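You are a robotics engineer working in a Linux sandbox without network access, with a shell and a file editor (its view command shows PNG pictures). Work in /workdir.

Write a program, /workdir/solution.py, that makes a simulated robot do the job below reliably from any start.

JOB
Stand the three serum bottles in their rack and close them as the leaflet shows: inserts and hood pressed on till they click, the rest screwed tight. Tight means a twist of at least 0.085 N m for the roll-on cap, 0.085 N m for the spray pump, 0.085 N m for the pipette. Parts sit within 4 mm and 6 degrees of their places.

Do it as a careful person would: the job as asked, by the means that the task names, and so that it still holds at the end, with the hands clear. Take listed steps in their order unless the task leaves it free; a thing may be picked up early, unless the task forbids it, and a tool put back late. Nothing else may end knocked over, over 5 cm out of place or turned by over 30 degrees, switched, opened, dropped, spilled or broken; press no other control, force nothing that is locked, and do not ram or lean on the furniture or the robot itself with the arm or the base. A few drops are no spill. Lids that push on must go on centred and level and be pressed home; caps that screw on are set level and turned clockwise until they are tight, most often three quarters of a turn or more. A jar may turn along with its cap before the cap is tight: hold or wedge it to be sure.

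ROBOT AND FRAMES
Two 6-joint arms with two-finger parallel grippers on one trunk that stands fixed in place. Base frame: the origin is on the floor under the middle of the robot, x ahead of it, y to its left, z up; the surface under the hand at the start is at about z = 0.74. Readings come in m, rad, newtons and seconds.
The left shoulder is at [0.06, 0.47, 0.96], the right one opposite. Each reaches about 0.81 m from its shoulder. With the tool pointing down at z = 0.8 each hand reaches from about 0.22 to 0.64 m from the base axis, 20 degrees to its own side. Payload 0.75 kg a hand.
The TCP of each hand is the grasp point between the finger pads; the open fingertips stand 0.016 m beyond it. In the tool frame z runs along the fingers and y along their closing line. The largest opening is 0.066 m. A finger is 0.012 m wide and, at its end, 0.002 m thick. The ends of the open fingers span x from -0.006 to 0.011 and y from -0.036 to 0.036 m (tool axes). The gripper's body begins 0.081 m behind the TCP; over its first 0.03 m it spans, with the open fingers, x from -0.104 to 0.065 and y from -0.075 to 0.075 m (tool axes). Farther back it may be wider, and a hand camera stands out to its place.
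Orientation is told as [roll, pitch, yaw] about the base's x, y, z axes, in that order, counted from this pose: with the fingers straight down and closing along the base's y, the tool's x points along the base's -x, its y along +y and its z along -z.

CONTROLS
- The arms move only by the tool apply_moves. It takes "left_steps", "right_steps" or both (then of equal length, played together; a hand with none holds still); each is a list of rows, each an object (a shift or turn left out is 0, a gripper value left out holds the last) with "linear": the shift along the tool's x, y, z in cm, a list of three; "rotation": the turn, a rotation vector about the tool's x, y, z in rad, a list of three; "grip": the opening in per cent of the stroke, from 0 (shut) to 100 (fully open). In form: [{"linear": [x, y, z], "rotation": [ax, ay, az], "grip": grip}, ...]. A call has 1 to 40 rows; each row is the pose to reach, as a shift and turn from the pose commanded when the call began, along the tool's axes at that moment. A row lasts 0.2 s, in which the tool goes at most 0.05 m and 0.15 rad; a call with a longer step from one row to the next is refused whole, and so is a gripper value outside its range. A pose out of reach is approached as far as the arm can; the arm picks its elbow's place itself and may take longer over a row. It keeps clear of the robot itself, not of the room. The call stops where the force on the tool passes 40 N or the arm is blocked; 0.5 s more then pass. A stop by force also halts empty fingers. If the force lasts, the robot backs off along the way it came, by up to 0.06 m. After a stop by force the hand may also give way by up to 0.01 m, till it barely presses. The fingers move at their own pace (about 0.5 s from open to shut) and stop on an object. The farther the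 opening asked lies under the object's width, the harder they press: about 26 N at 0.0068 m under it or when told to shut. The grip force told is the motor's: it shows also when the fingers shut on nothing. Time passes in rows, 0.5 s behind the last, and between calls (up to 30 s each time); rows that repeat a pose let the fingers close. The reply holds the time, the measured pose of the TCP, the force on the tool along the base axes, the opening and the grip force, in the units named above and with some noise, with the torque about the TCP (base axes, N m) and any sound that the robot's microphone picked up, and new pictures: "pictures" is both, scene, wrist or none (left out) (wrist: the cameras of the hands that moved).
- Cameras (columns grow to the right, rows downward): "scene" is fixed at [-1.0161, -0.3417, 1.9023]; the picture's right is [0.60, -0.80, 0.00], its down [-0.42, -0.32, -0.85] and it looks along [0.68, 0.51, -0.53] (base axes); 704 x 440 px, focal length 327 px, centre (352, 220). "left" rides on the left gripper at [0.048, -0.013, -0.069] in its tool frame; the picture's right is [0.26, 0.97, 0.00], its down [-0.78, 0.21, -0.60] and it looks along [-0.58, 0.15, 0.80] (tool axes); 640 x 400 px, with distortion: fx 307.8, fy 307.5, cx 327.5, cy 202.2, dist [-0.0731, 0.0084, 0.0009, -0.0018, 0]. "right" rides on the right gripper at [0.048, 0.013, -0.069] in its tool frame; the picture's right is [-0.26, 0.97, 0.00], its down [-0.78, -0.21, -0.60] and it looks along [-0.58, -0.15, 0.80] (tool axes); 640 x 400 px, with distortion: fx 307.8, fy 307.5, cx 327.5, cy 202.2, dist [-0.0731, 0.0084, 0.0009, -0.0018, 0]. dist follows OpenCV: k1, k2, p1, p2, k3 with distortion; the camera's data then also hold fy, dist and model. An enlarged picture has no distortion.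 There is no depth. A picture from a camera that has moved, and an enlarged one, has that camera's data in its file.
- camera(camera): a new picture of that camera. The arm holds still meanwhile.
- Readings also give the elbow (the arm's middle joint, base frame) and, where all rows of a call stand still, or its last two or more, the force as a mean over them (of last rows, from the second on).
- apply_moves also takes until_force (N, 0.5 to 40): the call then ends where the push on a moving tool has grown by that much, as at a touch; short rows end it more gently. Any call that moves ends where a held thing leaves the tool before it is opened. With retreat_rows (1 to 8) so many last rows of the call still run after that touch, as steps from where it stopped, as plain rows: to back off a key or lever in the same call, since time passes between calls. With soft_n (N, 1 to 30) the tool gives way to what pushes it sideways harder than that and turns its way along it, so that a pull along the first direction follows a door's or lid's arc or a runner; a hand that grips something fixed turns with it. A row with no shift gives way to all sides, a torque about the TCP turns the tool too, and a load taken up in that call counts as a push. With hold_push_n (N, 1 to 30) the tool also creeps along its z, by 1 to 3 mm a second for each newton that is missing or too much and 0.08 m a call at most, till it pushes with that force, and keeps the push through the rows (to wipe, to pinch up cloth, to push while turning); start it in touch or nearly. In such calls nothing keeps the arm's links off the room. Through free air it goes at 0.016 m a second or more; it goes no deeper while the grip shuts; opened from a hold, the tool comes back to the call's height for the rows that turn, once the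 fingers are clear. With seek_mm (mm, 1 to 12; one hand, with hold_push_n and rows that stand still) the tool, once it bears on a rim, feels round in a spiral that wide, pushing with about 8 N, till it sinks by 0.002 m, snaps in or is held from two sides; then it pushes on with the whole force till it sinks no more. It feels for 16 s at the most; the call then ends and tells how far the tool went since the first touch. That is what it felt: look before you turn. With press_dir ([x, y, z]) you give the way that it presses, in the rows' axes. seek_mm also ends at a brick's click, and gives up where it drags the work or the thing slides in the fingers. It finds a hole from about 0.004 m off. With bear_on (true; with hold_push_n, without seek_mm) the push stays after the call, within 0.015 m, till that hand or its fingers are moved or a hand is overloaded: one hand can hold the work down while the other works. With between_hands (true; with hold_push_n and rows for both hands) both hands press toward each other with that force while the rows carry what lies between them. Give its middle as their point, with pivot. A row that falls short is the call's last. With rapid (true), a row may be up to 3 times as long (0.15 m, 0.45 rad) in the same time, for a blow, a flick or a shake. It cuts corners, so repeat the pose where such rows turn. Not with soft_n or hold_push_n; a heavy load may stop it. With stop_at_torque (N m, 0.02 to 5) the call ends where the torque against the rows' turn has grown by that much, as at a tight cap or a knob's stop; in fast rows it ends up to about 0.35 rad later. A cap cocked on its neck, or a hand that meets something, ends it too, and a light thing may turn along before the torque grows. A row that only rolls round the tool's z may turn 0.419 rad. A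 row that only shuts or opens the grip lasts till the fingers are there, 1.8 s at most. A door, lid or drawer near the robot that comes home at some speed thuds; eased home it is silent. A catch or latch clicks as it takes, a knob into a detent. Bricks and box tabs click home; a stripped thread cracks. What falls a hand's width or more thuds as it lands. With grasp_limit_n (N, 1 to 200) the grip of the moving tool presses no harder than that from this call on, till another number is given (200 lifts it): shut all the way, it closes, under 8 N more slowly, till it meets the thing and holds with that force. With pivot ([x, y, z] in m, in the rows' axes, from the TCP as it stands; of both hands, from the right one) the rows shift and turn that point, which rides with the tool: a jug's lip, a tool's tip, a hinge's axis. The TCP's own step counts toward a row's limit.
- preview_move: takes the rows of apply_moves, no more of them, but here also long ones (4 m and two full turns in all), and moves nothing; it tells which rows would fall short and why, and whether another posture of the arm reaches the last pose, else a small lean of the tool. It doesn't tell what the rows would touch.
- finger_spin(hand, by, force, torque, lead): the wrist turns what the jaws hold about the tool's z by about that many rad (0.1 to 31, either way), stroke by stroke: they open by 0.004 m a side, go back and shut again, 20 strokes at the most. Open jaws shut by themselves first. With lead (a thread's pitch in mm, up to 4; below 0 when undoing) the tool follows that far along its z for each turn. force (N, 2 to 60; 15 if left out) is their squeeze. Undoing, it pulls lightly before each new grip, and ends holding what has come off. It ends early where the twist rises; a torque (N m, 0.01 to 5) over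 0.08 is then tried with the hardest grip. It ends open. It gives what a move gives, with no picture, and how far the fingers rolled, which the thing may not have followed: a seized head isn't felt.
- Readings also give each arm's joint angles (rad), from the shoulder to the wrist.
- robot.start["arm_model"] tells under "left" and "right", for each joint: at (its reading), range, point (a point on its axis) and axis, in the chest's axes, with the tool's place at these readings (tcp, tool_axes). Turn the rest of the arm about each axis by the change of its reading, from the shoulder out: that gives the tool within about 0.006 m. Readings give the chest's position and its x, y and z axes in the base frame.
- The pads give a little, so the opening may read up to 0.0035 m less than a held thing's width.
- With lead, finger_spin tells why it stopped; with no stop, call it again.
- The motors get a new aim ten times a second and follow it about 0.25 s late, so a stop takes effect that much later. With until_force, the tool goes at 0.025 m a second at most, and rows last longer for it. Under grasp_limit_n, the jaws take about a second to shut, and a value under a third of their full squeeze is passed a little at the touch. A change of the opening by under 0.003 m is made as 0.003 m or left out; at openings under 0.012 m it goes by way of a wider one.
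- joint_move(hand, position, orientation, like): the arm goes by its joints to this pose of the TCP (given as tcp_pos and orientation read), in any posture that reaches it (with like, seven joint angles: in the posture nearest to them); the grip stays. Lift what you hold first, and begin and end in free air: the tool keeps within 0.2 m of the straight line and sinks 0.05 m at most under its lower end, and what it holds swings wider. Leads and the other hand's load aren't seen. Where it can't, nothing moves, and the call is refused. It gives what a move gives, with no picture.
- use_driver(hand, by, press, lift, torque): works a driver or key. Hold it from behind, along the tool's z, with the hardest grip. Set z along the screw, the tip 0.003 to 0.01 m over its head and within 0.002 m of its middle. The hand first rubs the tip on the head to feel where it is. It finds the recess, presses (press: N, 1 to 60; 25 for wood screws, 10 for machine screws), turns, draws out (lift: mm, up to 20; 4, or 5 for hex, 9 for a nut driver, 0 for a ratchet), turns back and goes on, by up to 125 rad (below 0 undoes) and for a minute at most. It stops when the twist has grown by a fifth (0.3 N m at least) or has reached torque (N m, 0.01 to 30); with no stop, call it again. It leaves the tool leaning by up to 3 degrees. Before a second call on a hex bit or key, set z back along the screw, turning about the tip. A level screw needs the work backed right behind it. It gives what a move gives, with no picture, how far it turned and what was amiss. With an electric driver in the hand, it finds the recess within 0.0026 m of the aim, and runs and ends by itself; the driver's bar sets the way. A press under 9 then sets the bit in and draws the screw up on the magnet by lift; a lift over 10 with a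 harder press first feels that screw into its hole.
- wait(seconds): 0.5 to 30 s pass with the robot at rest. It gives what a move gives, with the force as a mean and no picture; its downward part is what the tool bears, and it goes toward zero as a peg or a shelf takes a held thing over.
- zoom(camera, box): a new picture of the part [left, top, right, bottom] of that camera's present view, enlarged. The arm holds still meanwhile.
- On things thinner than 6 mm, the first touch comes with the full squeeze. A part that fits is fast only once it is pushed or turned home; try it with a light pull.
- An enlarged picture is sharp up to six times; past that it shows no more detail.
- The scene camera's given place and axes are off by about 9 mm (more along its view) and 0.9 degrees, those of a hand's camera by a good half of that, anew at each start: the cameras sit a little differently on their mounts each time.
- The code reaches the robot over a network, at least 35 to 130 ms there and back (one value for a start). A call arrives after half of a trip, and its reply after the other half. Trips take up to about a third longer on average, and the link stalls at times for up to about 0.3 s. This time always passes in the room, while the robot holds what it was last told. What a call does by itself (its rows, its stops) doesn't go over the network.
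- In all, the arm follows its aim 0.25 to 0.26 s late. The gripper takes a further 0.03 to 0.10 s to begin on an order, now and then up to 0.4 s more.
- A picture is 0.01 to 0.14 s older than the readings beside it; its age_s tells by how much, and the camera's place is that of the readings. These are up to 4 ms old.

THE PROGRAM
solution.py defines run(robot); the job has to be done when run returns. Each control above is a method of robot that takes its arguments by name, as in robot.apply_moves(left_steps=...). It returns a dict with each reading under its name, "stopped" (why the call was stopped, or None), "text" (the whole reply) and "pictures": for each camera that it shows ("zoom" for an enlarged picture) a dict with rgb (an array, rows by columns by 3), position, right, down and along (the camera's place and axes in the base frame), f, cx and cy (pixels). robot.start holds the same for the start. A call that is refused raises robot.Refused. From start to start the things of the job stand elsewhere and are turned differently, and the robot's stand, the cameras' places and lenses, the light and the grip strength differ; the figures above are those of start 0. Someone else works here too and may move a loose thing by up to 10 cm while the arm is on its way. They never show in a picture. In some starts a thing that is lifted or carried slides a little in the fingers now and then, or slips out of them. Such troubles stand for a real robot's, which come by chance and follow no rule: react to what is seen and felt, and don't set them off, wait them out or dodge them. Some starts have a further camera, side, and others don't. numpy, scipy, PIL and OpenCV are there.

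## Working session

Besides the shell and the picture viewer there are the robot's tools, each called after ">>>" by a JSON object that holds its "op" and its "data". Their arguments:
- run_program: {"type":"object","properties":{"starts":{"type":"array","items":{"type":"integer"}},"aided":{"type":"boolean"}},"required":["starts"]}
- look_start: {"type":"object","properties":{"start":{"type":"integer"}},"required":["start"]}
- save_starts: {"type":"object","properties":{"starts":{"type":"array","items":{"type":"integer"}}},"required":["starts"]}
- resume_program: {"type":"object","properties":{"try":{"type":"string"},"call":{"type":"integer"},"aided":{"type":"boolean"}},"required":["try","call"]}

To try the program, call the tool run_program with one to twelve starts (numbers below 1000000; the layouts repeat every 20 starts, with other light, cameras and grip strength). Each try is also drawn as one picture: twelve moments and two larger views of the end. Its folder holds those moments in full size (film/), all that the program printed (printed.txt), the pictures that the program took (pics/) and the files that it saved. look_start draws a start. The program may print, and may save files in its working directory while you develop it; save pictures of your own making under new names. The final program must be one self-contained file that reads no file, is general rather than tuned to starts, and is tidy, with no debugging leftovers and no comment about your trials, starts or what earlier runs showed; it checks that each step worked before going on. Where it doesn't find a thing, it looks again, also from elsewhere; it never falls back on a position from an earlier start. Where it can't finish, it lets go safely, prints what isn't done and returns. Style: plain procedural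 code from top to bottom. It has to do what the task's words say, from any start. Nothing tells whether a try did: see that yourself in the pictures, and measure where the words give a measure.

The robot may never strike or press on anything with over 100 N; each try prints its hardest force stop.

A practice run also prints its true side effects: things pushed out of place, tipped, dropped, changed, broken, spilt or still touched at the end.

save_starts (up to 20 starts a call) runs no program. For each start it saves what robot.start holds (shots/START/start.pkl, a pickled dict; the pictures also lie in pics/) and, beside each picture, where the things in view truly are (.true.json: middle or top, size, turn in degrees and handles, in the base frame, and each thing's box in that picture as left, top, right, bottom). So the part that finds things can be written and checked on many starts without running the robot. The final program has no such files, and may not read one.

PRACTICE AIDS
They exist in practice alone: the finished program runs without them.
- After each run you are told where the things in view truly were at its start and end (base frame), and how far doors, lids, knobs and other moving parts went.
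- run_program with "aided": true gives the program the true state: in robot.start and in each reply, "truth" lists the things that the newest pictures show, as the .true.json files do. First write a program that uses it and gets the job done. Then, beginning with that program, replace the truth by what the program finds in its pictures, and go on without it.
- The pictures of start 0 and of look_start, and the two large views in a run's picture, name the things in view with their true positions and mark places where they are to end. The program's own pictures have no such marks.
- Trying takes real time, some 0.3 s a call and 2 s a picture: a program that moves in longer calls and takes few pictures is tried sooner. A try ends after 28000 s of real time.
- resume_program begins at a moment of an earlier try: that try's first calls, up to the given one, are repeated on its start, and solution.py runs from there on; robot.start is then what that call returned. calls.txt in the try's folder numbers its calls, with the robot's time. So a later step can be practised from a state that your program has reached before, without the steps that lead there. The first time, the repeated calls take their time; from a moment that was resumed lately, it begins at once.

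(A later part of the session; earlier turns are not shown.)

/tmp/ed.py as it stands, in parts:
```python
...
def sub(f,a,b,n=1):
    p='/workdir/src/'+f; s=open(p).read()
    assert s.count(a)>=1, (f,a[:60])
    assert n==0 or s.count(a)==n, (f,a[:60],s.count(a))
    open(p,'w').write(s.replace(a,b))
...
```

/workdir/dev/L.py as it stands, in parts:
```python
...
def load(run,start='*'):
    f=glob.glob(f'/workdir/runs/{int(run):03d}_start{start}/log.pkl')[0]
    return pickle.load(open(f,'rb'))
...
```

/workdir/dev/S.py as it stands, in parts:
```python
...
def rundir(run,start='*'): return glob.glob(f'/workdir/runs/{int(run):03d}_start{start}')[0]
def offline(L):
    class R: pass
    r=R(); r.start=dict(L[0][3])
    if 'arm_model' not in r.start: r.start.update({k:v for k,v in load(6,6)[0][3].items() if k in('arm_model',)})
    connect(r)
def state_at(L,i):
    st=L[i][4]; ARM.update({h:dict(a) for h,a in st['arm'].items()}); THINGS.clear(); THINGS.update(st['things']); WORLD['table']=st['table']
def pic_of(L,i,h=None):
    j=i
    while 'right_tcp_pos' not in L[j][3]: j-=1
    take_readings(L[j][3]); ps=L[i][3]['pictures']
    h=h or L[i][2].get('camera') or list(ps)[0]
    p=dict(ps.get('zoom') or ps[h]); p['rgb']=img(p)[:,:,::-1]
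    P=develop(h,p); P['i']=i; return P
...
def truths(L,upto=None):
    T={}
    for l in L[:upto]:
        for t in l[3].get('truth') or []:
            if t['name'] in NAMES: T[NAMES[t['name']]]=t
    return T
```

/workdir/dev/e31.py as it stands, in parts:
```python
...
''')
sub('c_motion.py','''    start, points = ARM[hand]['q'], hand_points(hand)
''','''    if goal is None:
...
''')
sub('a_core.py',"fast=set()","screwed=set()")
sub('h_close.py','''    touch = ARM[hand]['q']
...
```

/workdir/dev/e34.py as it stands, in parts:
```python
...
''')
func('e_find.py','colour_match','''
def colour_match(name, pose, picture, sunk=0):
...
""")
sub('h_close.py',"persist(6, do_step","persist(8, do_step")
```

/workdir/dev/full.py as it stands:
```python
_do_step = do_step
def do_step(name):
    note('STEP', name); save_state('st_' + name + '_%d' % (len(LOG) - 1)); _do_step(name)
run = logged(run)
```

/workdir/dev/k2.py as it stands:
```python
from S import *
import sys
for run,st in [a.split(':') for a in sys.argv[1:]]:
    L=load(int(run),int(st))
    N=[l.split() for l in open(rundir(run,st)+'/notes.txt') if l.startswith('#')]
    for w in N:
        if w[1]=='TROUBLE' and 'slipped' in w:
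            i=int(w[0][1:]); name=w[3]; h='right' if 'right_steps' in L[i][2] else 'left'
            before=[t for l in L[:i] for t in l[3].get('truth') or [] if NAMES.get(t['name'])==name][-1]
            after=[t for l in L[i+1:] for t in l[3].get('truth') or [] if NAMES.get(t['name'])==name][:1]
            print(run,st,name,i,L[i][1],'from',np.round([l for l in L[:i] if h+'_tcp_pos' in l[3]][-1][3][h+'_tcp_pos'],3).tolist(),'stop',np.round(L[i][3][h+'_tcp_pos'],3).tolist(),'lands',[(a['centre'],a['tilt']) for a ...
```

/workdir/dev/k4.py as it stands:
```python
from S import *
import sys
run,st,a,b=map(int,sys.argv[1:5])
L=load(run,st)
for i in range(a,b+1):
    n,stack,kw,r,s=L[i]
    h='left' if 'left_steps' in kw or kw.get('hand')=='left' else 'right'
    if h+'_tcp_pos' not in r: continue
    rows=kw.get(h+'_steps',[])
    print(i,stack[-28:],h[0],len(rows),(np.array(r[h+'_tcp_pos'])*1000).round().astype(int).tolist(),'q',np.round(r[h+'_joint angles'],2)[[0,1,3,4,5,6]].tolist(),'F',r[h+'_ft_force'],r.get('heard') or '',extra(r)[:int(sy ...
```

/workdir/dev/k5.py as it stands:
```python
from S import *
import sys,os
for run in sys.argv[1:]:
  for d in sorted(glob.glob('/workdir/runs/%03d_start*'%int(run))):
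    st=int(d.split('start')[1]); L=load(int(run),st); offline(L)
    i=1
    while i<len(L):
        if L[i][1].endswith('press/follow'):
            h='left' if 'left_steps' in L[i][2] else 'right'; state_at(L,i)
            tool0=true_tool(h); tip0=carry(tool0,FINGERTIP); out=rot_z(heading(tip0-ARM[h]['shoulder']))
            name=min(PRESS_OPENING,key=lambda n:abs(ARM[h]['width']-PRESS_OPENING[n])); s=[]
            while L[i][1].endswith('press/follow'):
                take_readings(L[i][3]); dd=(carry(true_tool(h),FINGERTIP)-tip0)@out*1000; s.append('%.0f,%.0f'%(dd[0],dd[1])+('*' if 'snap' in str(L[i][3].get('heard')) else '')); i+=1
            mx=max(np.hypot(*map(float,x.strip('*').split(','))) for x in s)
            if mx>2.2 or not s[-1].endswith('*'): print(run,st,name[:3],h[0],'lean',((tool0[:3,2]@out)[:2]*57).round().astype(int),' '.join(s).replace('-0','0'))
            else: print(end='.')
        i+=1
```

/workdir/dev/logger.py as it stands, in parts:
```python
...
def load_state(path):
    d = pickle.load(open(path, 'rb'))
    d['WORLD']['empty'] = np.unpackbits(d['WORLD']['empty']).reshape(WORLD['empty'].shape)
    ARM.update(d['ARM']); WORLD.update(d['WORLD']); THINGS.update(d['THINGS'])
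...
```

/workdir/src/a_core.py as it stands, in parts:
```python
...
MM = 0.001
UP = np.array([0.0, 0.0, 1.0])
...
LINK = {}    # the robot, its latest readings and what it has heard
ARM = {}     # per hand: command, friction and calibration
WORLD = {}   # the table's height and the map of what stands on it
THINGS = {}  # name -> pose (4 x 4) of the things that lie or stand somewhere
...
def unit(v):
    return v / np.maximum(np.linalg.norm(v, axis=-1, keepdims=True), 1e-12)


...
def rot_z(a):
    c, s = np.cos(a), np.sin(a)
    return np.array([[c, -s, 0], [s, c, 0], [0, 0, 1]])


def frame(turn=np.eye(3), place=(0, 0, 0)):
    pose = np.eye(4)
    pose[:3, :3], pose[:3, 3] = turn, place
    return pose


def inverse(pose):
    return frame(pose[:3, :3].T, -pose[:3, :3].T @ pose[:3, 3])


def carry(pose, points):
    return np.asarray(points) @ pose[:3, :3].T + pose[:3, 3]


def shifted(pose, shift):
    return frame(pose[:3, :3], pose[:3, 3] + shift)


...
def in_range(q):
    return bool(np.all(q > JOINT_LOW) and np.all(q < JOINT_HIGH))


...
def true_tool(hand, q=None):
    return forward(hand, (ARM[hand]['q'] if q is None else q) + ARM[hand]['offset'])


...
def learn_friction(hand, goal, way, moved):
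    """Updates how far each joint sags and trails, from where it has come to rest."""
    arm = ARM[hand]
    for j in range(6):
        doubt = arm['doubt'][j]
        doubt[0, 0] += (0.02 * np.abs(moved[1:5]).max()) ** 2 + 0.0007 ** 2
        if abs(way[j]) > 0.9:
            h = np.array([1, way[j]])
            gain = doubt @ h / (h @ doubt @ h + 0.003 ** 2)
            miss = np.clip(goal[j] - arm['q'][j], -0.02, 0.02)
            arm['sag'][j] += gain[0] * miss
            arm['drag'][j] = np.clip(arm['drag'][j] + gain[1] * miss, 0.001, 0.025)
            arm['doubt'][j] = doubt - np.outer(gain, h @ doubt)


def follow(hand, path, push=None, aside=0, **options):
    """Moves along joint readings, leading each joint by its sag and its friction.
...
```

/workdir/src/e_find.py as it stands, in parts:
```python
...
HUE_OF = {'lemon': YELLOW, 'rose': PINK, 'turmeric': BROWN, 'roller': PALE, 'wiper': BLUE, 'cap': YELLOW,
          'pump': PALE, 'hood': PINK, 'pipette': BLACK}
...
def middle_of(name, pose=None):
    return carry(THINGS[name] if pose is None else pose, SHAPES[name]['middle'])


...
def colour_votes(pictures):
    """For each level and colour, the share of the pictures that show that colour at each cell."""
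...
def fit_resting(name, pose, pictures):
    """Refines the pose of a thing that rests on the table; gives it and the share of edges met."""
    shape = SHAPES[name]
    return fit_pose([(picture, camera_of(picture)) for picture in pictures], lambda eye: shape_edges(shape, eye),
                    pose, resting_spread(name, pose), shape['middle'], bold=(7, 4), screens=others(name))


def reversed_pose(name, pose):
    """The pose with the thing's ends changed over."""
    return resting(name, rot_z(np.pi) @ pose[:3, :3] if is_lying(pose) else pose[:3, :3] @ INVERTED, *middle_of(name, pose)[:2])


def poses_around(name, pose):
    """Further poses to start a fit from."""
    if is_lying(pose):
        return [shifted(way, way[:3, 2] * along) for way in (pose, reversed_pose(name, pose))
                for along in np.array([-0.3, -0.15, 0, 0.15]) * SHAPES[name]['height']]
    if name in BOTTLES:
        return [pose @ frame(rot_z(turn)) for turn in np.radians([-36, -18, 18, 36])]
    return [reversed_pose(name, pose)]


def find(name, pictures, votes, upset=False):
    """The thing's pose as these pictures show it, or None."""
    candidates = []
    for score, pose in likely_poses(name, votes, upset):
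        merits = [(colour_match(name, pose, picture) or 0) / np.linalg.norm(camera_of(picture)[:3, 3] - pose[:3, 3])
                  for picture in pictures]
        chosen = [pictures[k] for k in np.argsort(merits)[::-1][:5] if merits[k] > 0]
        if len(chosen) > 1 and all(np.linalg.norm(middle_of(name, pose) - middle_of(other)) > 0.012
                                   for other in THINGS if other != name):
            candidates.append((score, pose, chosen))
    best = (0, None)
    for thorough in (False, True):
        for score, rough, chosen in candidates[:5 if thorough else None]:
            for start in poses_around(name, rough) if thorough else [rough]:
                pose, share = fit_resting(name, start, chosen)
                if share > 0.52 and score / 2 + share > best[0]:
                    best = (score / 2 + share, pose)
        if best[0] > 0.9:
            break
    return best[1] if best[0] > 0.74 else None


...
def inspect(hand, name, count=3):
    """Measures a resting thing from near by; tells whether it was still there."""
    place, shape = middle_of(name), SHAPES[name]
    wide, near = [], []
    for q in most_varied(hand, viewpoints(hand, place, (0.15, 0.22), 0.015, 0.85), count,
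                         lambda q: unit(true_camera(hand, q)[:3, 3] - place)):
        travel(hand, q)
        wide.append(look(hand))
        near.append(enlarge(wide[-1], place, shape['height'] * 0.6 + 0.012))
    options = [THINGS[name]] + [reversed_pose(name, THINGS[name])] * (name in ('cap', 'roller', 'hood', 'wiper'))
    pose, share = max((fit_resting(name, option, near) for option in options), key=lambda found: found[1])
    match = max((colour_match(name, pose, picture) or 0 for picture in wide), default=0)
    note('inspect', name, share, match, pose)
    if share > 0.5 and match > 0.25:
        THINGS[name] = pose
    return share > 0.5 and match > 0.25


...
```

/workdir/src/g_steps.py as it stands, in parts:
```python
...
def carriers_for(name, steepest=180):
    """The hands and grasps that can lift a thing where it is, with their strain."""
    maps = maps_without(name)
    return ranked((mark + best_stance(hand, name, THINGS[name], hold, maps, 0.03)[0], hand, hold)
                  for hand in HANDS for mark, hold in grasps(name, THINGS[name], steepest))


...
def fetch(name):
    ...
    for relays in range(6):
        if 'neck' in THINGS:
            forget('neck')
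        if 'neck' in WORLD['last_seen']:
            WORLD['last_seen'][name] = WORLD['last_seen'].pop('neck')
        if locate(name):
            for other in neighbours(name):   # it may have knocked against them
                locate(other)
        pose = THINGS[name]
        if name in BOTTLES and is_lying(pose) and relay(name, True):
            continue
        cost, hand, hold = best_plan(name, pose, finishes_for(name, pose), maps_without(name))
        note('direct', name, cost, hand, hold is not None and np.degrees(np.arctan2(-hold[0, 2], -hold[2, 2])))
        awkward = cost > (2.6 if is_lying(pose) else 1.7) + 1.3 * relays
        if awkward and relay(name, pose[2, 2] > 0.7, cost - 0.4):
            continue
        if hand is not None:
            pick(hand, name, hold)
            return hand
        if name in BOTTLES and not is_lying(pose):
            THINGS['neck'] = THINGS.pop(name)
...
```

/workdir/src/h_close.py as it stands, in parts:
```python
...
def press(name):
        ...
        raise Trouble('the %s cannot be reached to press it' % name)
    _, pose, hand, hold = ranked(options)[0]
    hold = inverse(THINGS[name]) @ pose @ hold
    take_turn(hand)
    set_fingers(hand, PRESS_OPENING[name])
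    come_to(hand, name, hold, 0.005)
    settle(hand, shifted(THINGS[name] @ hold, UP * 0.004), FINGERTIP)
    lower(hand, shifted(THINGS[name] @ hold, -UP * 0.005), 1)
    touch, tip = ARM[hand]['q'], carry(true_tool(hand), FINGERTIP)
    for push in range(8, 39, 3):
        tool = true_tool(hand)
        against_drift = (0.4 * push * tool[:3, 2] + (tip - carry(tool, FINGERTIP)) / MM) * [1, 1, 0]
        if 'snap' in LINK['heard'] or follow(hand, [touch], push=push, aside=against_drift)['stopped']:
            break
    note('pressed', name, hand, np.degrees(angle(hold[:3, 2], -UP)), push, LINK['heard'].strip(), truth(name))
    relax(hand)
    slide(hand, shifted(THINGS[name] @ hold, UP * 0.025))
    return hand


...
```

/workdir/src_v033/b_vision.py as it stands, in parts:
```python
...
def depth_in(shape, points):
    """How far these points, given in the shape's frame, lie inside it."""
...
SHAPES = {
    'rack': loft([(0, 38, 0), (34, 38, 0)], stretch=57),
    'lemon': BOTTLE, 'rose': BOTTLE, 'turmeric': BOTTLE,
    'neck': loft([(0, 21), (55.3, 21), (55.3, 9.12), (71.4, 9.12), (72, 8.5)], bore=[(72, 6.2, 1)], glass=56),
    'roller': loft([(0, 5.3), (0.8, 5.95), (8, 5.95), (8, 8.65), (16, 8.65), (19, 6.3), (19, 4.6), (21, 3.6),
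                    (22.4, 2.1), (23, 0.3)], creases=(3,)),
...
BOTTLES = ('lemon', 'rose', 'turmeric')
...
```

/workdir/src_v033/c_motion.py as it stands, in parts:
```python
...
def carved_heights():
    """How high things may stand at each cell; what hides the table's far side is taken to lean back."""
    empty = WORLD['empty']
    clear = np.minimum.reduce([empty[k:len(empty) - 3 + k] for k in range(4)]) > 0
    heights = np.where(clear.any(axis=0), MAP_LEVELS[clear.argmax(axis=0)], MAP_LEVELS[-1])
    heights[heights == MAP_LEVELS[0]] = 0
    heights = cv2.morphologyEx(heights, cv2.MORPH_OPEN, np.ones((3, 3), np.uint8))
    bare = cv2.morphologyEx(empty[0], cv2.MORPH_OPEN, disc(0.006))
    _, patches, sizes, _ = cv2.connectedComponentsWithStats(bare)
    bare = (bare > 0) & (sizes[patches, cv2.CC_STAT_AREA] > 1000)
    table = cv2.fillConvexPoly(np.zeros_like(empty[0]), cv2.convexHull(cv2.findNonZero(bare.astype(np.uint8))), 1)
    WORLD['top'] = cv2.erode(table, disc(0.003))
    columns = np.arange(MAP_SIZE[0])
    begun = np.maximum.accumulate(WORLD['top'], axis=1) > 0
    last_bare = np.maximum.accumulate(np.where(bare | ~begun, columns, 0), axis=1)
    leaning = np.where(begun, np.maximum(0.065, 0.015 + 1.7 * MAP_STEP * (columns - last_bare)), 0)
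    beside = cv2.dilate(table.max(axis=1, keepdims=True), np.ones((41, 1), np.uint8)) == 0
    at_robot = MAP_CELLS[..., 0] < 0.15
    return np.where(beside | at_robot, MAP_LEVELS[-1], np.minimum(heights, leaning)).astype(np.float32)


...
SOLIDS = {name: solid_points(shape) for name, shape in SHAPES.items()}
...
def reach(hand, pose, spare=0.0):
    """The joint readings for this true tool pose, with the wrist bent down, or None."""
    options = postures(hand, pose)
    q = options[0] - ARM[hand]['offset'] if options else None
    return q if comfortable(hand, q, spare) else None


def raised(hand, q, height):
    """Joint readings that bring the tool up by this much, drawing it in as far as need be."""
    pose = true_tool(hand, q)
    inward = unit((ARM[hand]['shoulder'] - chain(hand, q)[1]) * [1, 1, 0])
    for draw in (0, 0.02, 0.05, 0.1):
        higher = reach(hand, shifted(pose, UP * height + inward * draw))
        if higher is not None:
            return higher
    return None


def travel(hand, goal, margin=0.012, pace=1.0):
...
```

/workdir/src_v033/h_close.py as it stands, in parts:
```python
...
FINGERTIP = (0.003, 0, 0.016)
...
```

```bash
cd /workdir/dev && cat > /tmp/e5.py <<'EOF'
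from ed import *
sub('h_close.py','''    touch, tip = ARM[hand]['q'], carry(true_tool(hand), FINGERTIP)
    for push in range(8, 39, 3):
        tool = true_tool(hand)
        against_drift = (0.4 * push * tool[:3, 2] + (tip - carry(tool, FINGERTIP)) / MM) * [1, 1, 0]
        if 'snap' in LINK['heard'] or follow(hand, [touch], push=push, aside=against_drift)['stopped']:
            break
''','''    touch, correction = true_tool(hand), np.zeros(3)
    outward = unit((touch[:3, 3] - ARM[hand]['shoulder']) * [1, 1, 0])
    for push in range(8, 39, 3):
        drift = carry(true_tool(hand), FINGERTIP) - carry(touch, FINGERTIP)
        correction = np.clip(correction - 0.5 * drift * [1, 1, 0], -0.005, 0.005)
        aim = reach(hand, shifted(touch, correction))
        if 'snap' in LINK['heard'] or aim is None or np.linalg.norm(drift) > 0.007:
            break
        if follow(hand, [aim], push=push, aside=0.4 * push * (touch[:3, 2] @ outward) * outward)['stopped']:
            break
''')
sub('c_motion.py','''        if higher is not None:
            return higher
    return None
''','''        if higher is not None:
            return higher
    higher = q - [0, height / np.linalg.norm((pose[:3, 3] - ARM[hand]['shoulder'])[:2]), 0, 0, 0, 0]
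    return higher if in_range(higher) else None
''')
sub('c_motion.py','''drawing it in as far as need be."""''','''drawing it in as far as need be, else by the shoulder alone."""''')
sub('c_motion.py',"MAP_CELLS[..., 0] < 0.15","MAP_CELLS[..., 0] < 0.169")
sub('a_core.py',"arm['sag'][j] += gain[0] * miss","arm['sag'][j] = np.clip(arm['sag'][j] + gain[0] * miss, -0.045, 0.03)")
sub('e_find.py','''        return [pose @ frame(rot_z(turn)) for turn in np.radians([-36, -18, 18, 36])]
''','''        return [way @ frame(rot_z(turn)) for way in (pose, reversed_pose(name, pose))
                for turn in np.radians([-36, -18, 0, 18, 36])]
''')
sub('e_find.py','''    options = [THINGS[name]] + [reversed_pose(name, THINGS[name])] * (name in ('cap', 'roller', 'hood', 'wiper'))
    pose, share = max((fit_resting(name, option, near) for option in options), key=lambda found: found[1])
''','''    options = [THINGS[name], reversed_pose(name, THINGS[name])] + poses_around(name, THINGS[name])
    pose, share = max((fit_resting(name, option, near) for option in options), key=lambda found: found[1])
''')
sub('e_find.py','''def find(name''','''def is_part_of_another(name, pose, pictures):
    """Whether a thing in this pose would lie within another, which the pictures show to be there still."""
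    return any(np.mean(depth_in(SHAPES[other], carry(inverse(place) @ pose, SOLIDS[name])) > -2 * MM) > 0.4
               and (other in WORLD['placed'] + ['rack'] or fit_resting(other, place, pictures)[1] > 0.6)
               for other, place in THINGS.items() if other != name)


def find(name''')
sub('e_find.py','''        if len(chosen) > 1 and all(np.linalg.norm(middle_of(name, pose) - middle_of(other)) > 0.012
                                   for other in THINGS if other != name):
''','''        if len(chosen) > 1 and not is_part_of_another(name, pose, chosen):
''')
sub('e_find.py','''                if share > 0.52 and score / 2 + share > best[0]:
''','''                if share > 0.52 and score / 2 + share > best[0] and not is_part_of_another(name, pose, chosen):
''')
EOF
PYTHONPATH=. python3 /tmp/e5.py && cat > k6.py <<'EOF'
# inspect regression: best share for the true way round vs. the other
from S import *
import sys,time
rows=[]
for run,st in [map(int,a.split(':')) for a in sys.argv[1:]]:
    L=load(run,st); offline(L)
    N=[l.split() for l in open(rundir(run,st)+'/notes.txt') if l.startswith('#')]
    seen=set()
    for w in N:
        if w[1]!='inspect' or float(w[3])<0.45: continue
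        i=int(w[0][1:]); name=w[2]; state_at(L,i); T=truths(L,i+1).get(name)
        if T is None or name not in THINGS: continue
        key=(name,tuple(np.round(T['centre'],2)),w[3][:3])
        if key in seen or (name in BOTTLES and T['tilt']<20 and len(seen)>1): continue
        seen.add(key)
        zs=[j for j in range(i-12,i+1) if L[j][0]=='zoom' and 'inspect' in L[j][1]][-3:]
        near=[pic_of(L,j) for j in zs]; p0=THINGS[name]; t=time.time()
        fits=[fit_resting(name,o,near) for o in [p0,reversed_pose(name,p0)]+poses_around(name,p0)]
        b=max(fits,key=lambda f:f[1]); o=max([f[1] for f in fits if f[0][:3,2]@b[0][:3,2]<0],default=0)
        err=np.linalg.norm((carry(b[0],UP*SHAPES[name]['height']/2)-T['centre'])[:2])*1000
        flip=b[0][:3,2]@p0[:3,2]<0
        rows.append((name,T['tilt']>45,b[1]-o))
        if flip or b[1]-o<0.12 or b[1]-float(w[3])>0.06: print(run,st,i,name,'tilt',T['tilt'],'was',w[3],'now %.2f other %.2f err %.0f'%(b[1],o,err),'FLIP'*bool(flip),'%.1fs'%(time.time()-t))
for k in sorted({r[:2] for r in rows}): print(k,np.round(np.percentile([r[2] for r in rows if r[:2]==k],[0,50]),2),end='; ')
EOF
time python3 k6.py 34:57 34:68 34:69 34:62 33:58 33:74
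```

```text
34 57 375 turmeric tilt 90 was 0.72 now 0.87 other 0.72 err 5 FLIP 1.0s
34 57 425 roller tilt 90 was 0.86 now 0.84 other 0.50 err 296 FLIP 0.5s
34 68 316 turmeric tilt 90 was 0.51 now 0.82 other 0.79 err 4  1.0s
34 68 325 turmeric tilt 90 was 0.48 now 0.87 other 0.70 err 3  1.1s
34 68 344 turmeric tilt 90 was 0.76 now 0.90 other 0.76 err 3 FLIP 1.1s
34 69 353 cap tilt 90 was 1.00 now 0.99 other 0.92 err 3  0.9s
34 69 374 cap tilt 90 was 0.59 now 0.98 other 0.93 err 3  0.9s
34 69 627 cap tilt 90 was 0.98 now 0.98 other 0.91 err 4 FLIP 1.0s
34 69 647 cap tilt 90 was 0.74 now 0.98 other 0.51 err 4  0.9s
34 69 659 cap tilt 90 was 0.99 now 0.99 other 0.92 err 4  1.0s
34 62 758 cap tilt 90 was 0.98 now 0.97 other 0.94 err 5 FLIP 0.8s
34 62 790 cap tilt 90 was 0.99 now 0.99 other 0.93 err 3  1.0s
33 74 535 cap tilt 90 was 0.98 now 0.98 other 0.93 err 7  0.9s
33 74 570 cap tilt 90 was 1.00 now 0.99 other 0.92 err 7  1.0s
('cap', True) [0.03 0.06]; ('hood', False) [0.16 0.19]; ('lemon', False) [0.38 0.42]; ('pipette', True) [0.47 0.52]; ('pump', True) [0.43 0.44]; ('roller', True) [0.26 0.34]; ('rose', False) [0.4  0.43]; ('rose', True) [0.16 0.34]; ('turmeric', True) [0.03 0.16]; ('wiper', False) [0.4  0.45]; 
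real	0m51.403s
user	1m31.170s
sys	0m0.256s
```

```bash
cd /workdir/dev && cat > /tmp/e6.py <<'EOF'
from ed import *
sub('e_find.py','''    options = [THINGS[name], reversed_pose(name, THINGS[name])] + poses_around(name, THINGS[name])
    pose, share = max((fit_resting(name, option, near) for option in options), key=lambda found: found[1])
''','''    pose = THINGS[name]
    for _ in range(2):
        pose, share = max((fit_resting(name, start, near) for start in [pose] + poses_around(name, pose)),
                          key=lambda found: found[1])
''')
EOF
PYTHONPATH=. python3 /tmp/e6.py; cat > k7.py <<'EOF'
# first-survey find regression
from S import *
import sys,time
for run,st in [map(int,a.split(':')) for a in sys.argv[1:]]:
    L=load(run,st); offline(L); f=sorted(glob.glob(rundir(run,st)+'/st_rose*.pkl'),key=lambda p:pickle.load(open(p,'rb'))['calls'])[0]; load_state(f)
    n=min(i for i,l in enumerate(L) if l[1] and ('do_step' in l[1] or 'make_way' in l[1])); T=truths(L,n)
    pics=[pic_of(L,i) for i in range(1,n) if L[i][0]=='apply_moves' and L[i][3]['pictures'] and 'first_look' not in L[i][1]]
    old=set(THINGS); r=THINGS['rack']; THINGS.clear(); THINGS['rack']=r; v=colour_votes(pics); out=[]
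    for name in HUE_OF:
        p=find(name,pics,v)
        if p is not None: THINGS[name]=p
        out.append('%s:%s'%(name[:3],'-' if p is None else '%.0f'%(1000*np.linalg.norm((carry(p,UP*SHAPES[name]['height']/2)-T[name]['centre'])[:2]))))
    WORLD['heights']=carved_heights()
    print(st,' '.join(out),'carriers',[len(carriers_for(k)) for k in HUE_OF if k in THINGS])
EOF
time python3 k7.py 34:58 33:64 34:69 34:70; cd ..; python3 build.py logger.py xp.py full.py && python3 -c "import solution" && rm -rf src_v033 && cp -r src src_v035
```

```text
58 lem:4 ros:3 tur:2 rol:1 wip:5 cap:4 pum:3 hoo:4 pip:6 carriers [15, 21, 30, 5, 13, 41, 40, 16, 27]
64 lem:4 ros:7 tur:5 rol:6 wip:6 cap:5 pum:7 hoo:5 pip:7 carriers [21, 9, 31, 33, 17, 66, 44, 15, 48]
69 lem:2 ros:2 tur:2 rol:3 wip:1 cap:4 pum:5 hoo:2 pip:3 carriers [30, 22, 26, 23, 15, 1, 46, 15, 69]
70 lem:3 ros:3 tur:3 rol:2 wip:3 cap:4 pum:4 hoo:3 pip:5 carriers [21, 26, 11, 23, 23, 18, 49, 23, 22]
real	1m12.897s
user	1m34.073s
sys	0m1.347s
```

>>> {"op": "run_program", "data": {"starts": [75,76,77,78,79,80,81,82,87,94], "aided": true}}

```text
start 75: the program ran to its end; ended at 2085 s after 1194 calls; force stops 0; side effects: none; picture: runs/035_start75/film.png
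truly, at the start (base frame, m): bottle rack middle [0.483, -0.123, 0.757], turned -85.0 degrees; lemon serum bottle middle [0.402, 0.033, 0.776], turned 77.0 degrees; rose serum bottle middle [0.35, -0.248, 0.776], turned 102.0 degrees; turmeric serum bottle middle [0.518, 0.048, 0.776], turned 39.0 degrees; roller ball middle [0.297, 0.001, 0.749], turned -121.0 degrees; roll-on cap middle [0.53, -0.275, 0.753], turned -117.0 degrees; spray pump middle [0.368, -0.13, 0.753], turned 58.0 degrees; pump hood middle [0.324, -0.327, 0.753], turned 76.0 degrees; pipette middle [0.326, -0.385, 0.753], turned 8.0 degrees; pipette block middle [0.46, -0.34, 0.766], turned -90.0 degrees; honey pot middle [0.35, 0.165, 0.766], turned -90.0 degrees; flour pot middle [0.44, 0.165, 0.763], turned -90.0 degrees; juice beaker middle [0.35, 0.245, 0.765], turned -90.0 degrees; cork stopper middle [0.525, 0.165, 0.75], turned -90.0 degrees; strainer middle [0.45, 0.245, 0.75], turned -90.0 degrees; reamer cone middle [0.55, 0.245, 0.764], turned -90.0 degrees
truly, at the end (base frame, m): bottle rack middle [0.483, -0.122, 0.757], turned -85.0 degrees; lemon serum bottle middle [0.478, -0.063, 0.788], turned 92.0 degrees; rose serum bottle middle [0.483, -0.122, 0.788], turned 93.0 degrees; turmeric serum bottle middle [0.489, -0.182, 0.788], turned 93.0 degrees; roll-on cap middle [0.478, -0.063, 0.827], turned -58.0 degrees; spray pump middle [0.483, -0.122, 0.807], turned -104.0 degrees; pump hood middle [0.483, -0.122, 0.841], turned 80.0 degrees; pipette middle [0.489, -0.182, 0.811], turned -78.0 degrees; stirring spoon middle [0.331, 0.54, 0.761], turned -90.0 degrees; cut lemon middle [0.325, 0.35, 0.757], turned -90.0 degrees; pipette block middle [0.46, -0.34, 0.766],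 turned -90.0 degrees; spoon rest middle [0.33, 0.545, 0.747], turned -90.0 degrees; mask board middle [0.475, 0.45, 0.76], turned -90.0 degrees; juice beaker middle [0.35, 0.245, 0.765], turned -90.0 degrees; strainer middle [0.45, 0.245, 0.75], turned -90.0 degrees; honey pot middle [0.35, 0.165, 0.766], turned -90.0 degrees
All three bottles stand closed in the rack.

start 76: the program ran to its end; ended at 4086 s after 1510 calls; force stops 0; side effects: none; picture: runs/035_start76/film.png
truly, at the start (base frame, m): bottle rack middle [0.471, -0.193, 0.757], turned -92.0 degrees; lemon serum bottle middle [0.321, -0.041, 0.776], turned -89.0 degrees; rose serum bottle middle [0.46, 0.046, 0.776], turned 27.0 degrees; turmeric serum bottle middle [0.564, -0.036, 0.776], turned -17.0 degrees; roller ball middle [0.591, -0.21, 0.749], turned -44.0 degrees; roll-on cap middle [0.395, -0.113, 0.753], turned -26.0 degrees; spray pump middle [0.32, -0.242, 0.753], turned -41.0 degrees; pump hood middle [0.599, -0.148, 0.753], turned -92.0 degrees; neck wiper middle [0.41, -0.035, 0.746], turned 128.0 degrees; pipette middle [0.449, -0.45, 0.753], turned 122.0 degrees; honey pot middle [0.35, 0.165, 0.766], turned -90.0 degrees; flour pot middle [0.44, 0.165, 0.763], turned -90.0 degrees; juice beaker middle [0.35, 0.245, 0.765], turned -90.0 degrees; cork stopper middle [0.525, 0.165, 0.75], turned -90.0 degrees; strainer middle [0.45, 0.245, 0.75], turned -90.0 degrees; pipette block middle [0.46, -0.34, 0.766], turned -90.0 degrees
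truly, at the end (base frame, m): bottle rack middle [0.471, -0.193, 0.757], turned -92.0 degrees; lemon serum bottle middle [0.473, -0.133, 0.788], turned -94.0 degrees; rose serum bottle middle [0.471, -0.193, 0.788], turned 178.0 degrees; turmeric serum bottle middle [0.47, -0.253, 0.788], turned 178.0 degrees; roll-on cap middle [0.473, -0.133, 0.827], turned -51.0 degrees; spray pump middle [0.32, -0.147, 0.757], turned 176.0 degrees; pump hood middle [0.599, -0.148, 0.753], turned -92.0 degrees; neck wiper middle [0.47, -0.253, 0.822], turned 107.0 degrees; pipette middle [0.449, -0.45, 0.753], turned 122.0 degrees; cut lemon middle [0.325, 0.35, 0.757], turned -90.0 degrees; spoon rest middle [0.33, 0.545, 0.747], turned -90.0 degrees; pipette block middle [0.46, -0.34, 0.766], turned -90.0 degrees; mask board middle [0.475, 0.45, 0.76], turned -90.0 degrees; juice beaker middle [0.35, 0.245, 0.765], turned -90.0 degrees; strainer middle [0.45, 0.245, 0.75], turned -90.0 degrees; honey pot middle [0.35, 0.165, 0.766], turned -90.0 degrees
The pump was not found.
The pump was not found.
The pump was not found.
The pump was not found.
The pump was not found.
The pump was not found.
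The pump was not found.
The pump was not found.
Not done: pump, hood, pipette

start 77: the program ran to its end; ended at 1978 s after 1049 calls; force stops 0; side effects: none; picture: runs/035_start77/film.png
truly, at the start (base frame, m): bottle rack middle [0.498, -0.195, 0.757], turned -180.0 degrees; lemon serum bottle middle [0.536, -0.1, 0.776], turned 70.0 degrees; rose serum bottle middle [0.434, -0.078, 0.776], turned 113.0 degrees; turmeric serum bottle middle [0.315, -0.174, 0.776], turned -17.0 degrees; roll-on cap middle [0.427, -0.45, 0.753], turned 115.0 degrees; spray pump middle [0.34, -0.239, 0.753], turned 169.0 degrees; pump hood middle [0.439, 0.013, 0.753], turned -54.0 degrees; neck wiper middle [0.291, 0.05, 0.746], turned -169.0 degrees; pipette middle [0.516, -0.015, 0.753], turned 93.0 degrees; honey pot middle [0.35, 0.165, 0.766], turned -90.0 degrees; flour pot middle [0.44, 0.165, 0.763], turned -90.0 degrees; juice beaker middle [0.35, 0.245, 0.765], turned -90.0 degrees; cork stopper middle [0.525, 0.165, 0.75], turned -90.0 degrees; strainer middle [0.45, 0.245, 0.75], turned -90.0 degrees; pipette block middle [0.46, -0.34, 0.766], turned -90.0 degrees; reamer cone middle [0.55, 0.245, 0.764], turned -90.0 degrees
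truly, at the end (base frame, m): bottle rack middle [0.498, -0.196, 0.757], turned 179.0 degrees; lemon serum bottle middle [0.558, -0.197, 0.788], turned -3.0 degrees; rose serum bottle middle [0.498, -0.196, 0.788], turned 87.0 degrees; turmeric serum bottle middle [0.438, -0.195, 0.788], turned -94.0 degrees; roll-on cap middle [0.558, -0.197, 0.827], turned -89.0 degrees; spray pump middle [0.498, -0.196, 0.807], turned 97.0 degrees; pump hood middle [0.498, -0.196, 0.841], turned -70.0 degrees; neck wiper middle [0.438, -0.195, 0.822], turned 154.0 degrees; pipette middle [0.438, -0.195, 0.811], turned 121.0 degrees; cut lemon middle [0.325, 0.35, 0.757], turned -90.0 degrees; spoon rest middle [0.33, 0.545, 0.747], turned -90.0 degrees; pipette block middle [0.46, -0.34, 0.766], turned -90.0 degrees; mask board middle [0.475, 0.45, 0.76], turned -90.0 degrees; juice beaker middle [0.35, 0.245, 0.765], turned -90.0 degrees; strainer middle [0.45, 0.245, 0.75], turned -90.0 degrees; honey pot middle [0.35, 0.165, 0.766], turned -90.0 degrees
All three bottles stand closed in the rack.

start 78: the program ran to its end; ended at 2437 s after 1272 calls; force stops 0; side effects: none; picture: runs/035_start78/film.png
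truly, at the start (base frame, m): bottle rack middle [0.468, 0.055, 0.757], turned 178.0 degrees; lemon serum bottle middle [0.308, -0.312, 0.776], turned -6.0 degrees; rose serum bottle middle [0.382, -0.136, 0.776], turned 46.0 degrees; turmeric serum bottle middle [0.36, -0.031, 0.776], turned 40.0 degrees; roll-on cap middle [0.466, -0.166, 0.753], turned 160.0 degrees; spray pump middle [0.302, -0.202, 0.753], turned 137.0 degrees; pump hood middle [0.452, -0.103, 0.753], turned -47.0 degrees; neck wiper middle [0.395, -0.263, 0.746], turned -124.0 degrees; pipette middle [0.516, -0.244, 0.753], turned 29.0 degrees; honey pot middle [0.3, 0.165, 0.766], turned -90.0 degrees; flour pot middle [0.39, 0.165, 0.763], turned -90.0 degrees; cork stopper middle [0.475, 0.165, 0.75], turned -90.0 degrees; pipette block middle [0.41, -0.34, 0.766], turned -90.0 degrees; juice beaker middle [0.3, 0.245, 0.765], turned -90.0 degrees; strainer middle [0.4, 0.245, 0.75], turned -90.0 degrees; reamer cone middle [0.5, 0.245, 0.764], turned -90.0 degrees
truly, at the end (base frame, m): bottle rack middle [0.468, 0.055, 0.757], turned 178.0 degrees; lemon serum bottle middle [0.528, 0.053, 0.788], turned 175.0 degrees; rose serum bottle middle [0.469, 0.055, 0.788], turned 88.0 degrees; turmeric serum bottle middle [0.408, 0.057, 0.788], turned 86.0 degrees; roll-on cap middle [0.528, 0.053, 0.827], turned -163.0 degrees; spray pump middle [0.469, 0.055, 0.807], turned -99.0 degrees; pump hood middle [0.469, 0.055, 0.841], turned 11.0 degrees; pipette middle [0.408, 0.057, 0.811], turned -126.0 degrees; pipette block middle [0.41, -0.34, 0.766], turned -90.0 degrees; stirring spoon middle [0.281, 0.54, 0.761], turned -90.0 degrees; cut lemon middle [0.275, 0.35, 0.757], turned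 -90.0 degrees; mask board middle [0.425, 0.45, 0.76], turned -90.0 degrees; spoon rest middle [0.28, 0.545, 0.747], turned -90.0 degrees; juice beaker middle [0.3, 0.245, 0.765], turned -90.0 degrees; strainer middle [0.4, 0.245, 0.75], turned -90.0 degrees; reamer cone middle [0.5, 0.245, 0.764], turned -90.0 degrees
All three bottles stand closed in the rack.

start 79: the program ran to its end; ended at 2280 s after 1223 calls; force stops 0; side effects: none; picture: runs/035_start79/film.png
truly, at the start (base frame, m): bottle rack middle [0.47, -0.22, 0.757], turned -90.0 degrees; lemon serum bottle middle [0.434, -0.064, 0.776], turned 53.0 degrees; rose serum bottle middle [0.513, -0.006, 0.776], turned 110.0 degrees; turmeric serum bottle middle [0.379, -0.157, 0.776], turned -64.0 degrees; roller ball middle [0.429, 0.024, 0.749], turned 134.0 degrees; roll-on cap middle [0.545, -0.323, 0.753], turned 114.0 degrees; spray pump middle [0.321, -0.248, 0.753], turned -67.0 degrees; pump hood middle [0.577, -0.204, 0.753], turned -36.0 degrees; neck wiper middle [0.325, -0.062, 0.746], turned -54.0 degrees; pipette middle [0.366, -0.504, 0.753], turned -57.0 degrees; honey pot middle [0.35, 0.115, 0.766], turned -90.0 degrees; flour pot middle [0.44, 0.115, 0.763], turned -90.0 degrees; juice beaker middle [0.35, 0.195, 0.765], turned -90.0 degrees; strainer middle [0.45, 0.195, 0.75], turned -90.0 degrees; cork stopper middle [0.525, 0.115, 0.75], turned -90.0 degrees; pipette block middle [0.46, -0.39, 0.766], turned -90.0 degrees
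truly, at the end (base frame, m): bottle rack middle [0.47, -0.22, 0.757], turned -90.0 degrees; lemon serum bottle middle [0.47, -0.16, 0.788], turned 87.0 degrees; rose serum bottle middle [0.47, -0.22, 0.788], turned 179.0 degrees; turmeric serum bottle middle [0.47, -0.28, 0.788], turned -3.0 degrees; roller ball middle [0.47, -0.16, 0.828], turned 153.0 degrees; roll-on cap middle [0.47, -0.16, 0.827], turned -43.0 degrees; spray pump middle [0.47, -0.22, 0.807], turned -165.0 degrees; pump hood middle [0.47, -0.22, 0.841], turned -22.0 degrees; pipette middle [0.47, -0.28, 0.811], turned -47.0 degrees; stirring spoon middle [0.331, 0.49, 0.761], turned -90.0 degrees; spoon rest middle [0.33, 0.495, 0.747], turned -90.0 degrees; pipette block middle [0.46, -0.39, 0.766], turned -90.0 degrees; mask board middle [0.475, 0.4, 0.76], turned -90.0 degrees; juice beaker middle [0.35, 0.195, 0.765], turned -90.0 degrees; paste bowl middle [0.445, 0.64, 0.764], turned -90.0 degrees; round brush middle [0.575, 0.613, 0.81], turned -90.0 degrees
The rose has slipped out of the fingers.
The rose has slipped out of the fingers.
All three bottles stand closed in the rack.

start 80: the program ran to its end; ended at 2264 s after 1284 calls; force stops 0; side effects: none; picture: runs/035_start80/film.png
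truly, at the start (base frame, m): bottle rack middle [0.594, -0.198, 0.757], turned 148.0 degrees; lemon serum bottle middle [0.571, 0.103, 0.776], turned -77.0 degrees; rose serum bottle middle [0.456, -0.215, 0.776], turned 6.0 degrees; turmeric serum bottle middle [0.576, -0.033, 0.776], turned 145.0 degrees; roller ball middle [0.435, -0.26, 0.749], turned 10.0 degrees; roll-on cap middle [0.515, -0.024, 0.753], turned 141.0 degrees; spray pump middle [0.399, -0.103, 0.753], turned 169.0 degrees; pump hood middle [0.403, -0.329, 0.753], turned -41.0 degrees; pipette middle [0.653, -0.415, 0.753], turned 30.0 degrees; stirring spoon middle [0.431, 0.54, 0.761], turned -90.0 degrees; spoon rest middle [0.43, 0.545, 0.747], turned -90.0 degrees; paste bowl middle [0.545, 0.69, 0.764], turned -90.0 degrees; pipette block middle [0.56, -0.34, 0.766], turned -90.0 degrees; round brush middle [0.675, 0.663, 0.81], turned -90.0 degrees; mask board middle [0.575, 0.45, 0.76], turned -90.0 degrees; cut lemon middle [0.425, 0.35, 0.757], turned -90.0 degrees
truly, at the end (base frame, m): bottle rack middle [0.594, -0.198, 0.757], turned 148.0 degrees; lemon serum bottle middle [0.645, -0.23, 0.788], turned -35.0 degrees; rose serum bottle middle [0.595, -0.198, 0.788], turned 56.0 degrees; turmeric serum bottle middle [0.544, -0.166, 0.788], turned -125.0 degrees; roll-on cap middle [0.645, -0.23, 0.827], turned -107.0 degrees; spray pump middle [0.595, -0.198, 0.807], turned -117.0 degrees; pump hood middle [0.595, -0.198, 0.841], turned -105.0 degrees; pipette middle [0.544, -0.166, 0.811], turned 109.0 degrees; stirring spoon middle [0.431, 0.54, 0.761], turned -90.0 degrees; cut lemon middle [0.425, 0.35, 0.757], turned -90.0 degrees; spoon rest middle [0.43, 0.545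, 0.747], turned -90.0 degrees; juice beaker middle [0.45, 0.245, 0.765], turned -90.0 degrees; pipette block middle [0.56, -0.34, 0.766], turned -90.0 degrees; mask board middle [0.575, 0.45, 0.76], turned -90.0 degrees; honey pot middle [0.45, 0.165, 0.766], turned -90.0 degrees
The right arm was stopped on its way: stopped in row 15 (right hand): the arm was blocked (forearm on something outside); the commanded pose is now the measured one.
All three bottles stand closed in the rack.

start 81: the program ran to its end; ended at 3131 s after 1864 calls; force stops 0; side effects: none; picture: runs/035_start81/film.png
truly, at the start (base frame, m): bottle rack middle [0.52, -0.011, 0.757], turned 73.0 degrees; lemon serum bottle middle [0.588, -0.155, 0.776], turned -24.0 degrees; rose serum bottle middle [0.407, -0.106, 0.776], turned 147.0 degrees; turmeric serum bottle middle [0.587, -0.282, 0.776], turned 100.0 degrees; roller ball middle [0.342, -0.102, 0.749], turned 142.0 degrees; spray pump middle [0.389, -0.242, 0.753], turned 140.0 degrees; pump hood middle [0.425, -0.038, 0.753], turned 159.0 degrees; pipette middle [0.372, -0.43, 0.753], turned 55.0 degrees; honey pot middle [0.35, 0.165, 0.766], turned -90.0 degrees; pipette block middle [0.46, -0.34, 0.766], turned -90.0 degrees; flour pot middle [0.44, 0.165, 0.763], turned -90.0 degrees; juice beaker middle [0.35, 0.245, 0.765], turned -90.0 degrees; cork stopper middle [0.525, 0.165, 0.75], turned -90.0 degrees; strainer middle [0.45, 0.245, 0.75], turned -90.0 degrees; reamer cone middle [0.55, 0.245, 0.764], turned -90.0 degrees; serum leaflet middle [0.74, -0.256, 0.873], turned -92.0 degrees
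truly, at the end (base frame, m): bottle rack middle [0.518, -0.013, 0.757], turned 73.0 degrees; lemon serum bottle middle [0.5, -0.07, 0.788], turned -17.0 degrees; rose serum bottle middle [0.518, -0.013, 0.788], turned 73.0 degrees; turmeric serum bottle middle [0.535, 0.045, 0.788], turned 161.0 degrees; roll-on cap middle [0.5, -0.07, 0.827], turned -77.0 degrees; spray pump middle [0.518, -0.013, 0.807], turned -149.0 degrees; pump hood middle [0.518, -0.013, 0.841], turned 146.0 degrees; pipette middle [0.535, 0.045, 0.811], turned 93.0 degrees; pipette block middle [0.46, -0.34, 0.766], turned -90.0 degrees; mask board middle [0.475, 0.45, 0.76], turned -90.0 degrees; juice beaker middle [0.35, 0.245, 0.765], turned -90.0 degrees; strainer middle [0.45, 0.245, 0.75], turned -90.0 degrees; honey pot middle [0.35, 0.165, 0.766], turned -90.0 degrees; paste bowl middle [0.445, 0.69, 0.764], turned -90.0 degrees; reamer cone middle [0.55, 0.245, 0.764], turned -90.0 degrees; flour pot middle [0.44, 0.165, 0.763], turned -90.0 degrees
The pump is no longer where it was.
The pump does not sit in its place.
The rack was not found.
The rack was not found.
All three bottles stand closed in the rack.

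start 82: the program ran to its end; ended at 1883 s after 1039 calls; force stops 0; side effects: none; picture: runs/035_start82/film.png
truly, at the start (base frame, m): bottle rack middle [0.451, -0.126, 0.757], turned 95.0 degrees; lemon serum bottle middle [0.534, -0.083, 0.776], turned 173.0 degrees; rose serum bottle middle [0.487, 0.017, 0.776], turned 109.0 degrees; turmeric serum bottle middle [0.312, -0.165, 0.776], turned 172.0 degrees; roll-on cap middle [0.583, -0.189, 0.753], turned 36.0 degrees; spray pump middle [0.31, -0.058, 0.753], turned 128.0 degrees; pump hood middle [0.406, -0.412, 0.753], turned -9.0 degrees; neck wiper middle [0.347, -0.268, 0.746], turned -7.0 degrees; pipette middle [0.396, 0.016, 0.753], turned 176.0 degrees; honey pot middle [0.35, 0.165, 0.766], turned -90.0 degrees; flour pot middle [0.44, 0.165, 0.763], turned -90.0 degrees; juice beaker middle [0.35, 0.245, 0.765], turned -90.0 degrees; cork stopper middle [0.525, 0.165, 0.75], turned -90.0 degrees; strainer middle [0.45, 0.245, 0.75], turned -90.0 degrees; pipette block middle [0.46, -0.34, 0.766], turned -90.0 degrees; reamer cone middle [0.55, 0.245, 0.764], turned -90.0 degrees
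truly, at the end (base frame, m): bottle rack middle [0.451, -0.126, 0.757], turned 94.0 degrees; lemon serum bottle middle [0.456, -0.186, 0.788], turned -178.0 degrees; rose serum bottle middle [0.451, -0.126, 0.788], turned 93.0 degrees; turmeric serum bottle middle [0.447, -0.066, 0.788], turned -179.0 degrees; roller ball middle [0.456, -0.186, 0.828], turned -41.0 degrees; roll-on cap middle [0.456, -0.186, 0.827], turned 135.0 degrees; spray pump middle [0.451, -0.126, 0.807], turned 176.0 degrees; pump hood middle [0.451, -0.126, 0.841], turned -27.0 degrees; neck wiper middle [0.447, -0.066, 0.822], turned 9.0 degrees; pipette middle [0.447, -0.066, 0.811], turned 151.0 degrees; cut lemon middle [0.325, 0.35, 0.757], turned -90.0 degrees; spoon rest middle [0.33, 0.545, 0.747], turned -90.0 degrees; pipette block middle [0.46, -0.34, 0.766], turned -90.0 degrees; mask board middle [0.475, 0.45, 0.76], turned -90.0 degrees; juice beaker middle [0.35, 0.245, 0.765], turned -90.0 degrees; strainer middle [0.45, 0.245, 0.75], turned -90.0 degrees
All three bottles stand closed in the rack.

start 87: the program ran to its end; ended at 1150 s after 498 calls; force stops 0; side effects: none; picture: runs/035_start87/film.png
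truly, at the start (base frame, m): bottle rack middle [0.57, -0.235, 0.757], turned -87.0 degrees; lemon serum bottle middle [0.44, -0.201, 0.776], turned -62.0 degrees; rose serum bottle middle [0.531, 0.057, 0.776], turned 154.0 degrees; turmeric serum bottle middle [0.592, -0.005, 0.776], turned -41.0 degrees; roller ball middle [0.496, -0.264, 0.749], turned 144.0 degrees; roll-on cap middle [0.417, -0.457, 0.753], turned 102.0 degrees; spray pump middle [0.428, -0.103, 0.753], turned -65.0 degrees; pump hood middle [0.671, -0.231, 0.753], turned 151.0 degrees; neck wiper middle [0.501, -0.136, 0.746], turned 101.0 degrees; pipette middle [0.675, -0.305, 0.753], turned 28.0 degrees; honey pot middle [0.45, 0.115, 0.766], turned -90.0 degrees; pipette block middle [0.56, -0.39, 0.766], turned -90.0 degrees; juice beaker middle [0.45, 0.195, 0.765], turned -90.0 degrees; flour pot middle [0.54, 0.115, 0.763], turned -90.0 degrees; strainer middle [0.55, 0.195, 0.75], turned -90.0 degrees; cut lemon middle [0.425, 0.3, 0.757], turned -90.0 degrees
truly, at the end (base frame, m): bottle rack middle [0.57, -0.235, 0.757], turned -87.0 degrees; lemon serum bottle middle [0.566, -0.176, 0.788], turned 3.0 degrees; rose serum bottle middle [0.57, -0.235, 0.788], turned -87.0 degrees; turmeric serum bottle middle [0.502, 0.093, 0.756], turned -157.0 degrees; roller ball middle [0.496, -0.264, 0.749], turned 144.0 degrees; roll-on cap middle [0.417, -0.457, 0.753], turned 102.0 degrees; spray pump middle [0.428, -0.103, 0.753], turned -65.0 degrees; pump hood middle [0.711, -0.497, 0.753], turned 122.0 degrees; neck wiper middle [0.501, -0.136, 0.746], turned 101.0 degrees; pipette middle [0.675, -0.305, 0.753], turned 28.0 degrees; stirring spoon middle [0.431, 0.49, 0.761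], turned -90.0 degrees; spoon rest middle [0.43, 0.495, 0.747], turned -90.0 degrees; cut lemon middle [0.425, 0.3, 0.757], turned -90.0 degrees; pipette block middle [0.56, -0.39, 0.766], turned -90.0 degrees; mask board middle [0.575, 0.4, 0.76], turned -90.0 degrees; juice beaker middle [0.45, 0.195, 0.765], turned -90.0 degrees
The turmeric has slipped out of the fingers.
The turmeric can neither be taken nor pushed clear.
The turmeric can neither be taken nor pushed clear.
The turmeric can neither be taken nor pushed clear.
The turmeric can neither be taken nor pushed clear.
The turmeric can neither be taken nor pushed clear.
The turmeric can neither be taken nor pushed clear.
The turmeric can neither be taken nor pushed clear.
Not done: turmeric, roller, wiper, cap, pump, hood, pipette

start 94: the program ran to its end; ended at 2877 s after 1529 calls; force stops 0; side effects: none; picture: runs/035_start94/film.png
truly, at the start (base frame, m): bottle rack middle [0.623, -0.153, 0.757], turned 116.0 degrees; lemon serum bottle middle [0.647, -0.017, 0.776], turned -96.0 degrees; rose serum bottle middle [0.46, 0.086, 0.776], turned -35.0 degrees; turmeric serum bottle middle [0.616, 0.082, 0.776], turned -51.0 degrees; roller ball middle [0.415, 0.029, 0.749], turned -115.0 degrees; roll-on cap middle [0.486, 0.029, 0.753], turned 163.0 degrees; spray pump middle [0.461, -0.252, 0.753], turned 153.0 degrees; pump hood middle [0.647, -0.392, 0.753], turned 20.0 degrees; neck wiper middle [0.474, -0.106, 0.746], turned 4.0 degrees; pipette middle [0.405, -0.035, 0.753], turned 2.0 degrees; pipette block middle [0.56, -0.34, 0.766], turned -90.0 degrees; honey pot middle [0.45, 0.165, 0.766], turned -90.0 degrees; juice beaker middle [0.45, 0.245, 0.765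], turned -90.0 degrees; flour pot middle [0.54, 0.165, 0.763], turned -90.0 degrees; strainer middle [0.55, 0.245, 0.75], turned -90.0 degrees; cut lemon middle [0.425, 0.35, 0.757], turned -90.0 degrees
truly, at the end (base frame, m): bottle rack middle [0.623, -0.153, 0.757], turned 115.0 degrees; lemon serum bottle middle [0.649, -0.207, 0.788], turned -67.0 degrees; rose serum bottle middle [0.623, -0.153, 0.788], turned -66.0 degrees; turmeric serum bottle middle [0.597, -0.099, 0.788], turned 22.0 degrees; roll-on cap middle [0.649, -0.207, 0.827], turned 143.0 degrees; spray pump middle [0.623, -0.153, 0.807], turned -170.0 degrees; pump hood middle [0.623, -0.153, 0.841], turned 43.0 degrees; pipette middle [0.597, -0.099, 0.811], turned -163.0 degrees; stirring spoon middle [0.431, 0.54, 0.761], turned -90.0 degrees; cut lemon middle [0.425, 0.35, 0.757], turned -90.0 degrees; spoon rest middle [0.43, 0.545, 0.747], turned -90.0 degrees; juice beaker middle [0.45, 0.245, 0.765], turned -90.0 degrees; pipette block middle [0.56, -0.34, 0.766], turned -90.0 degrees; mask board middle [0.575, 0.45, 0.76], turned -90.0 degrees; honey pot middle [0.45, 0.165, 0.766], turned -90.0 degrees
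The hood is no longer where it was.
All three bottles stand closed in the rack.
```

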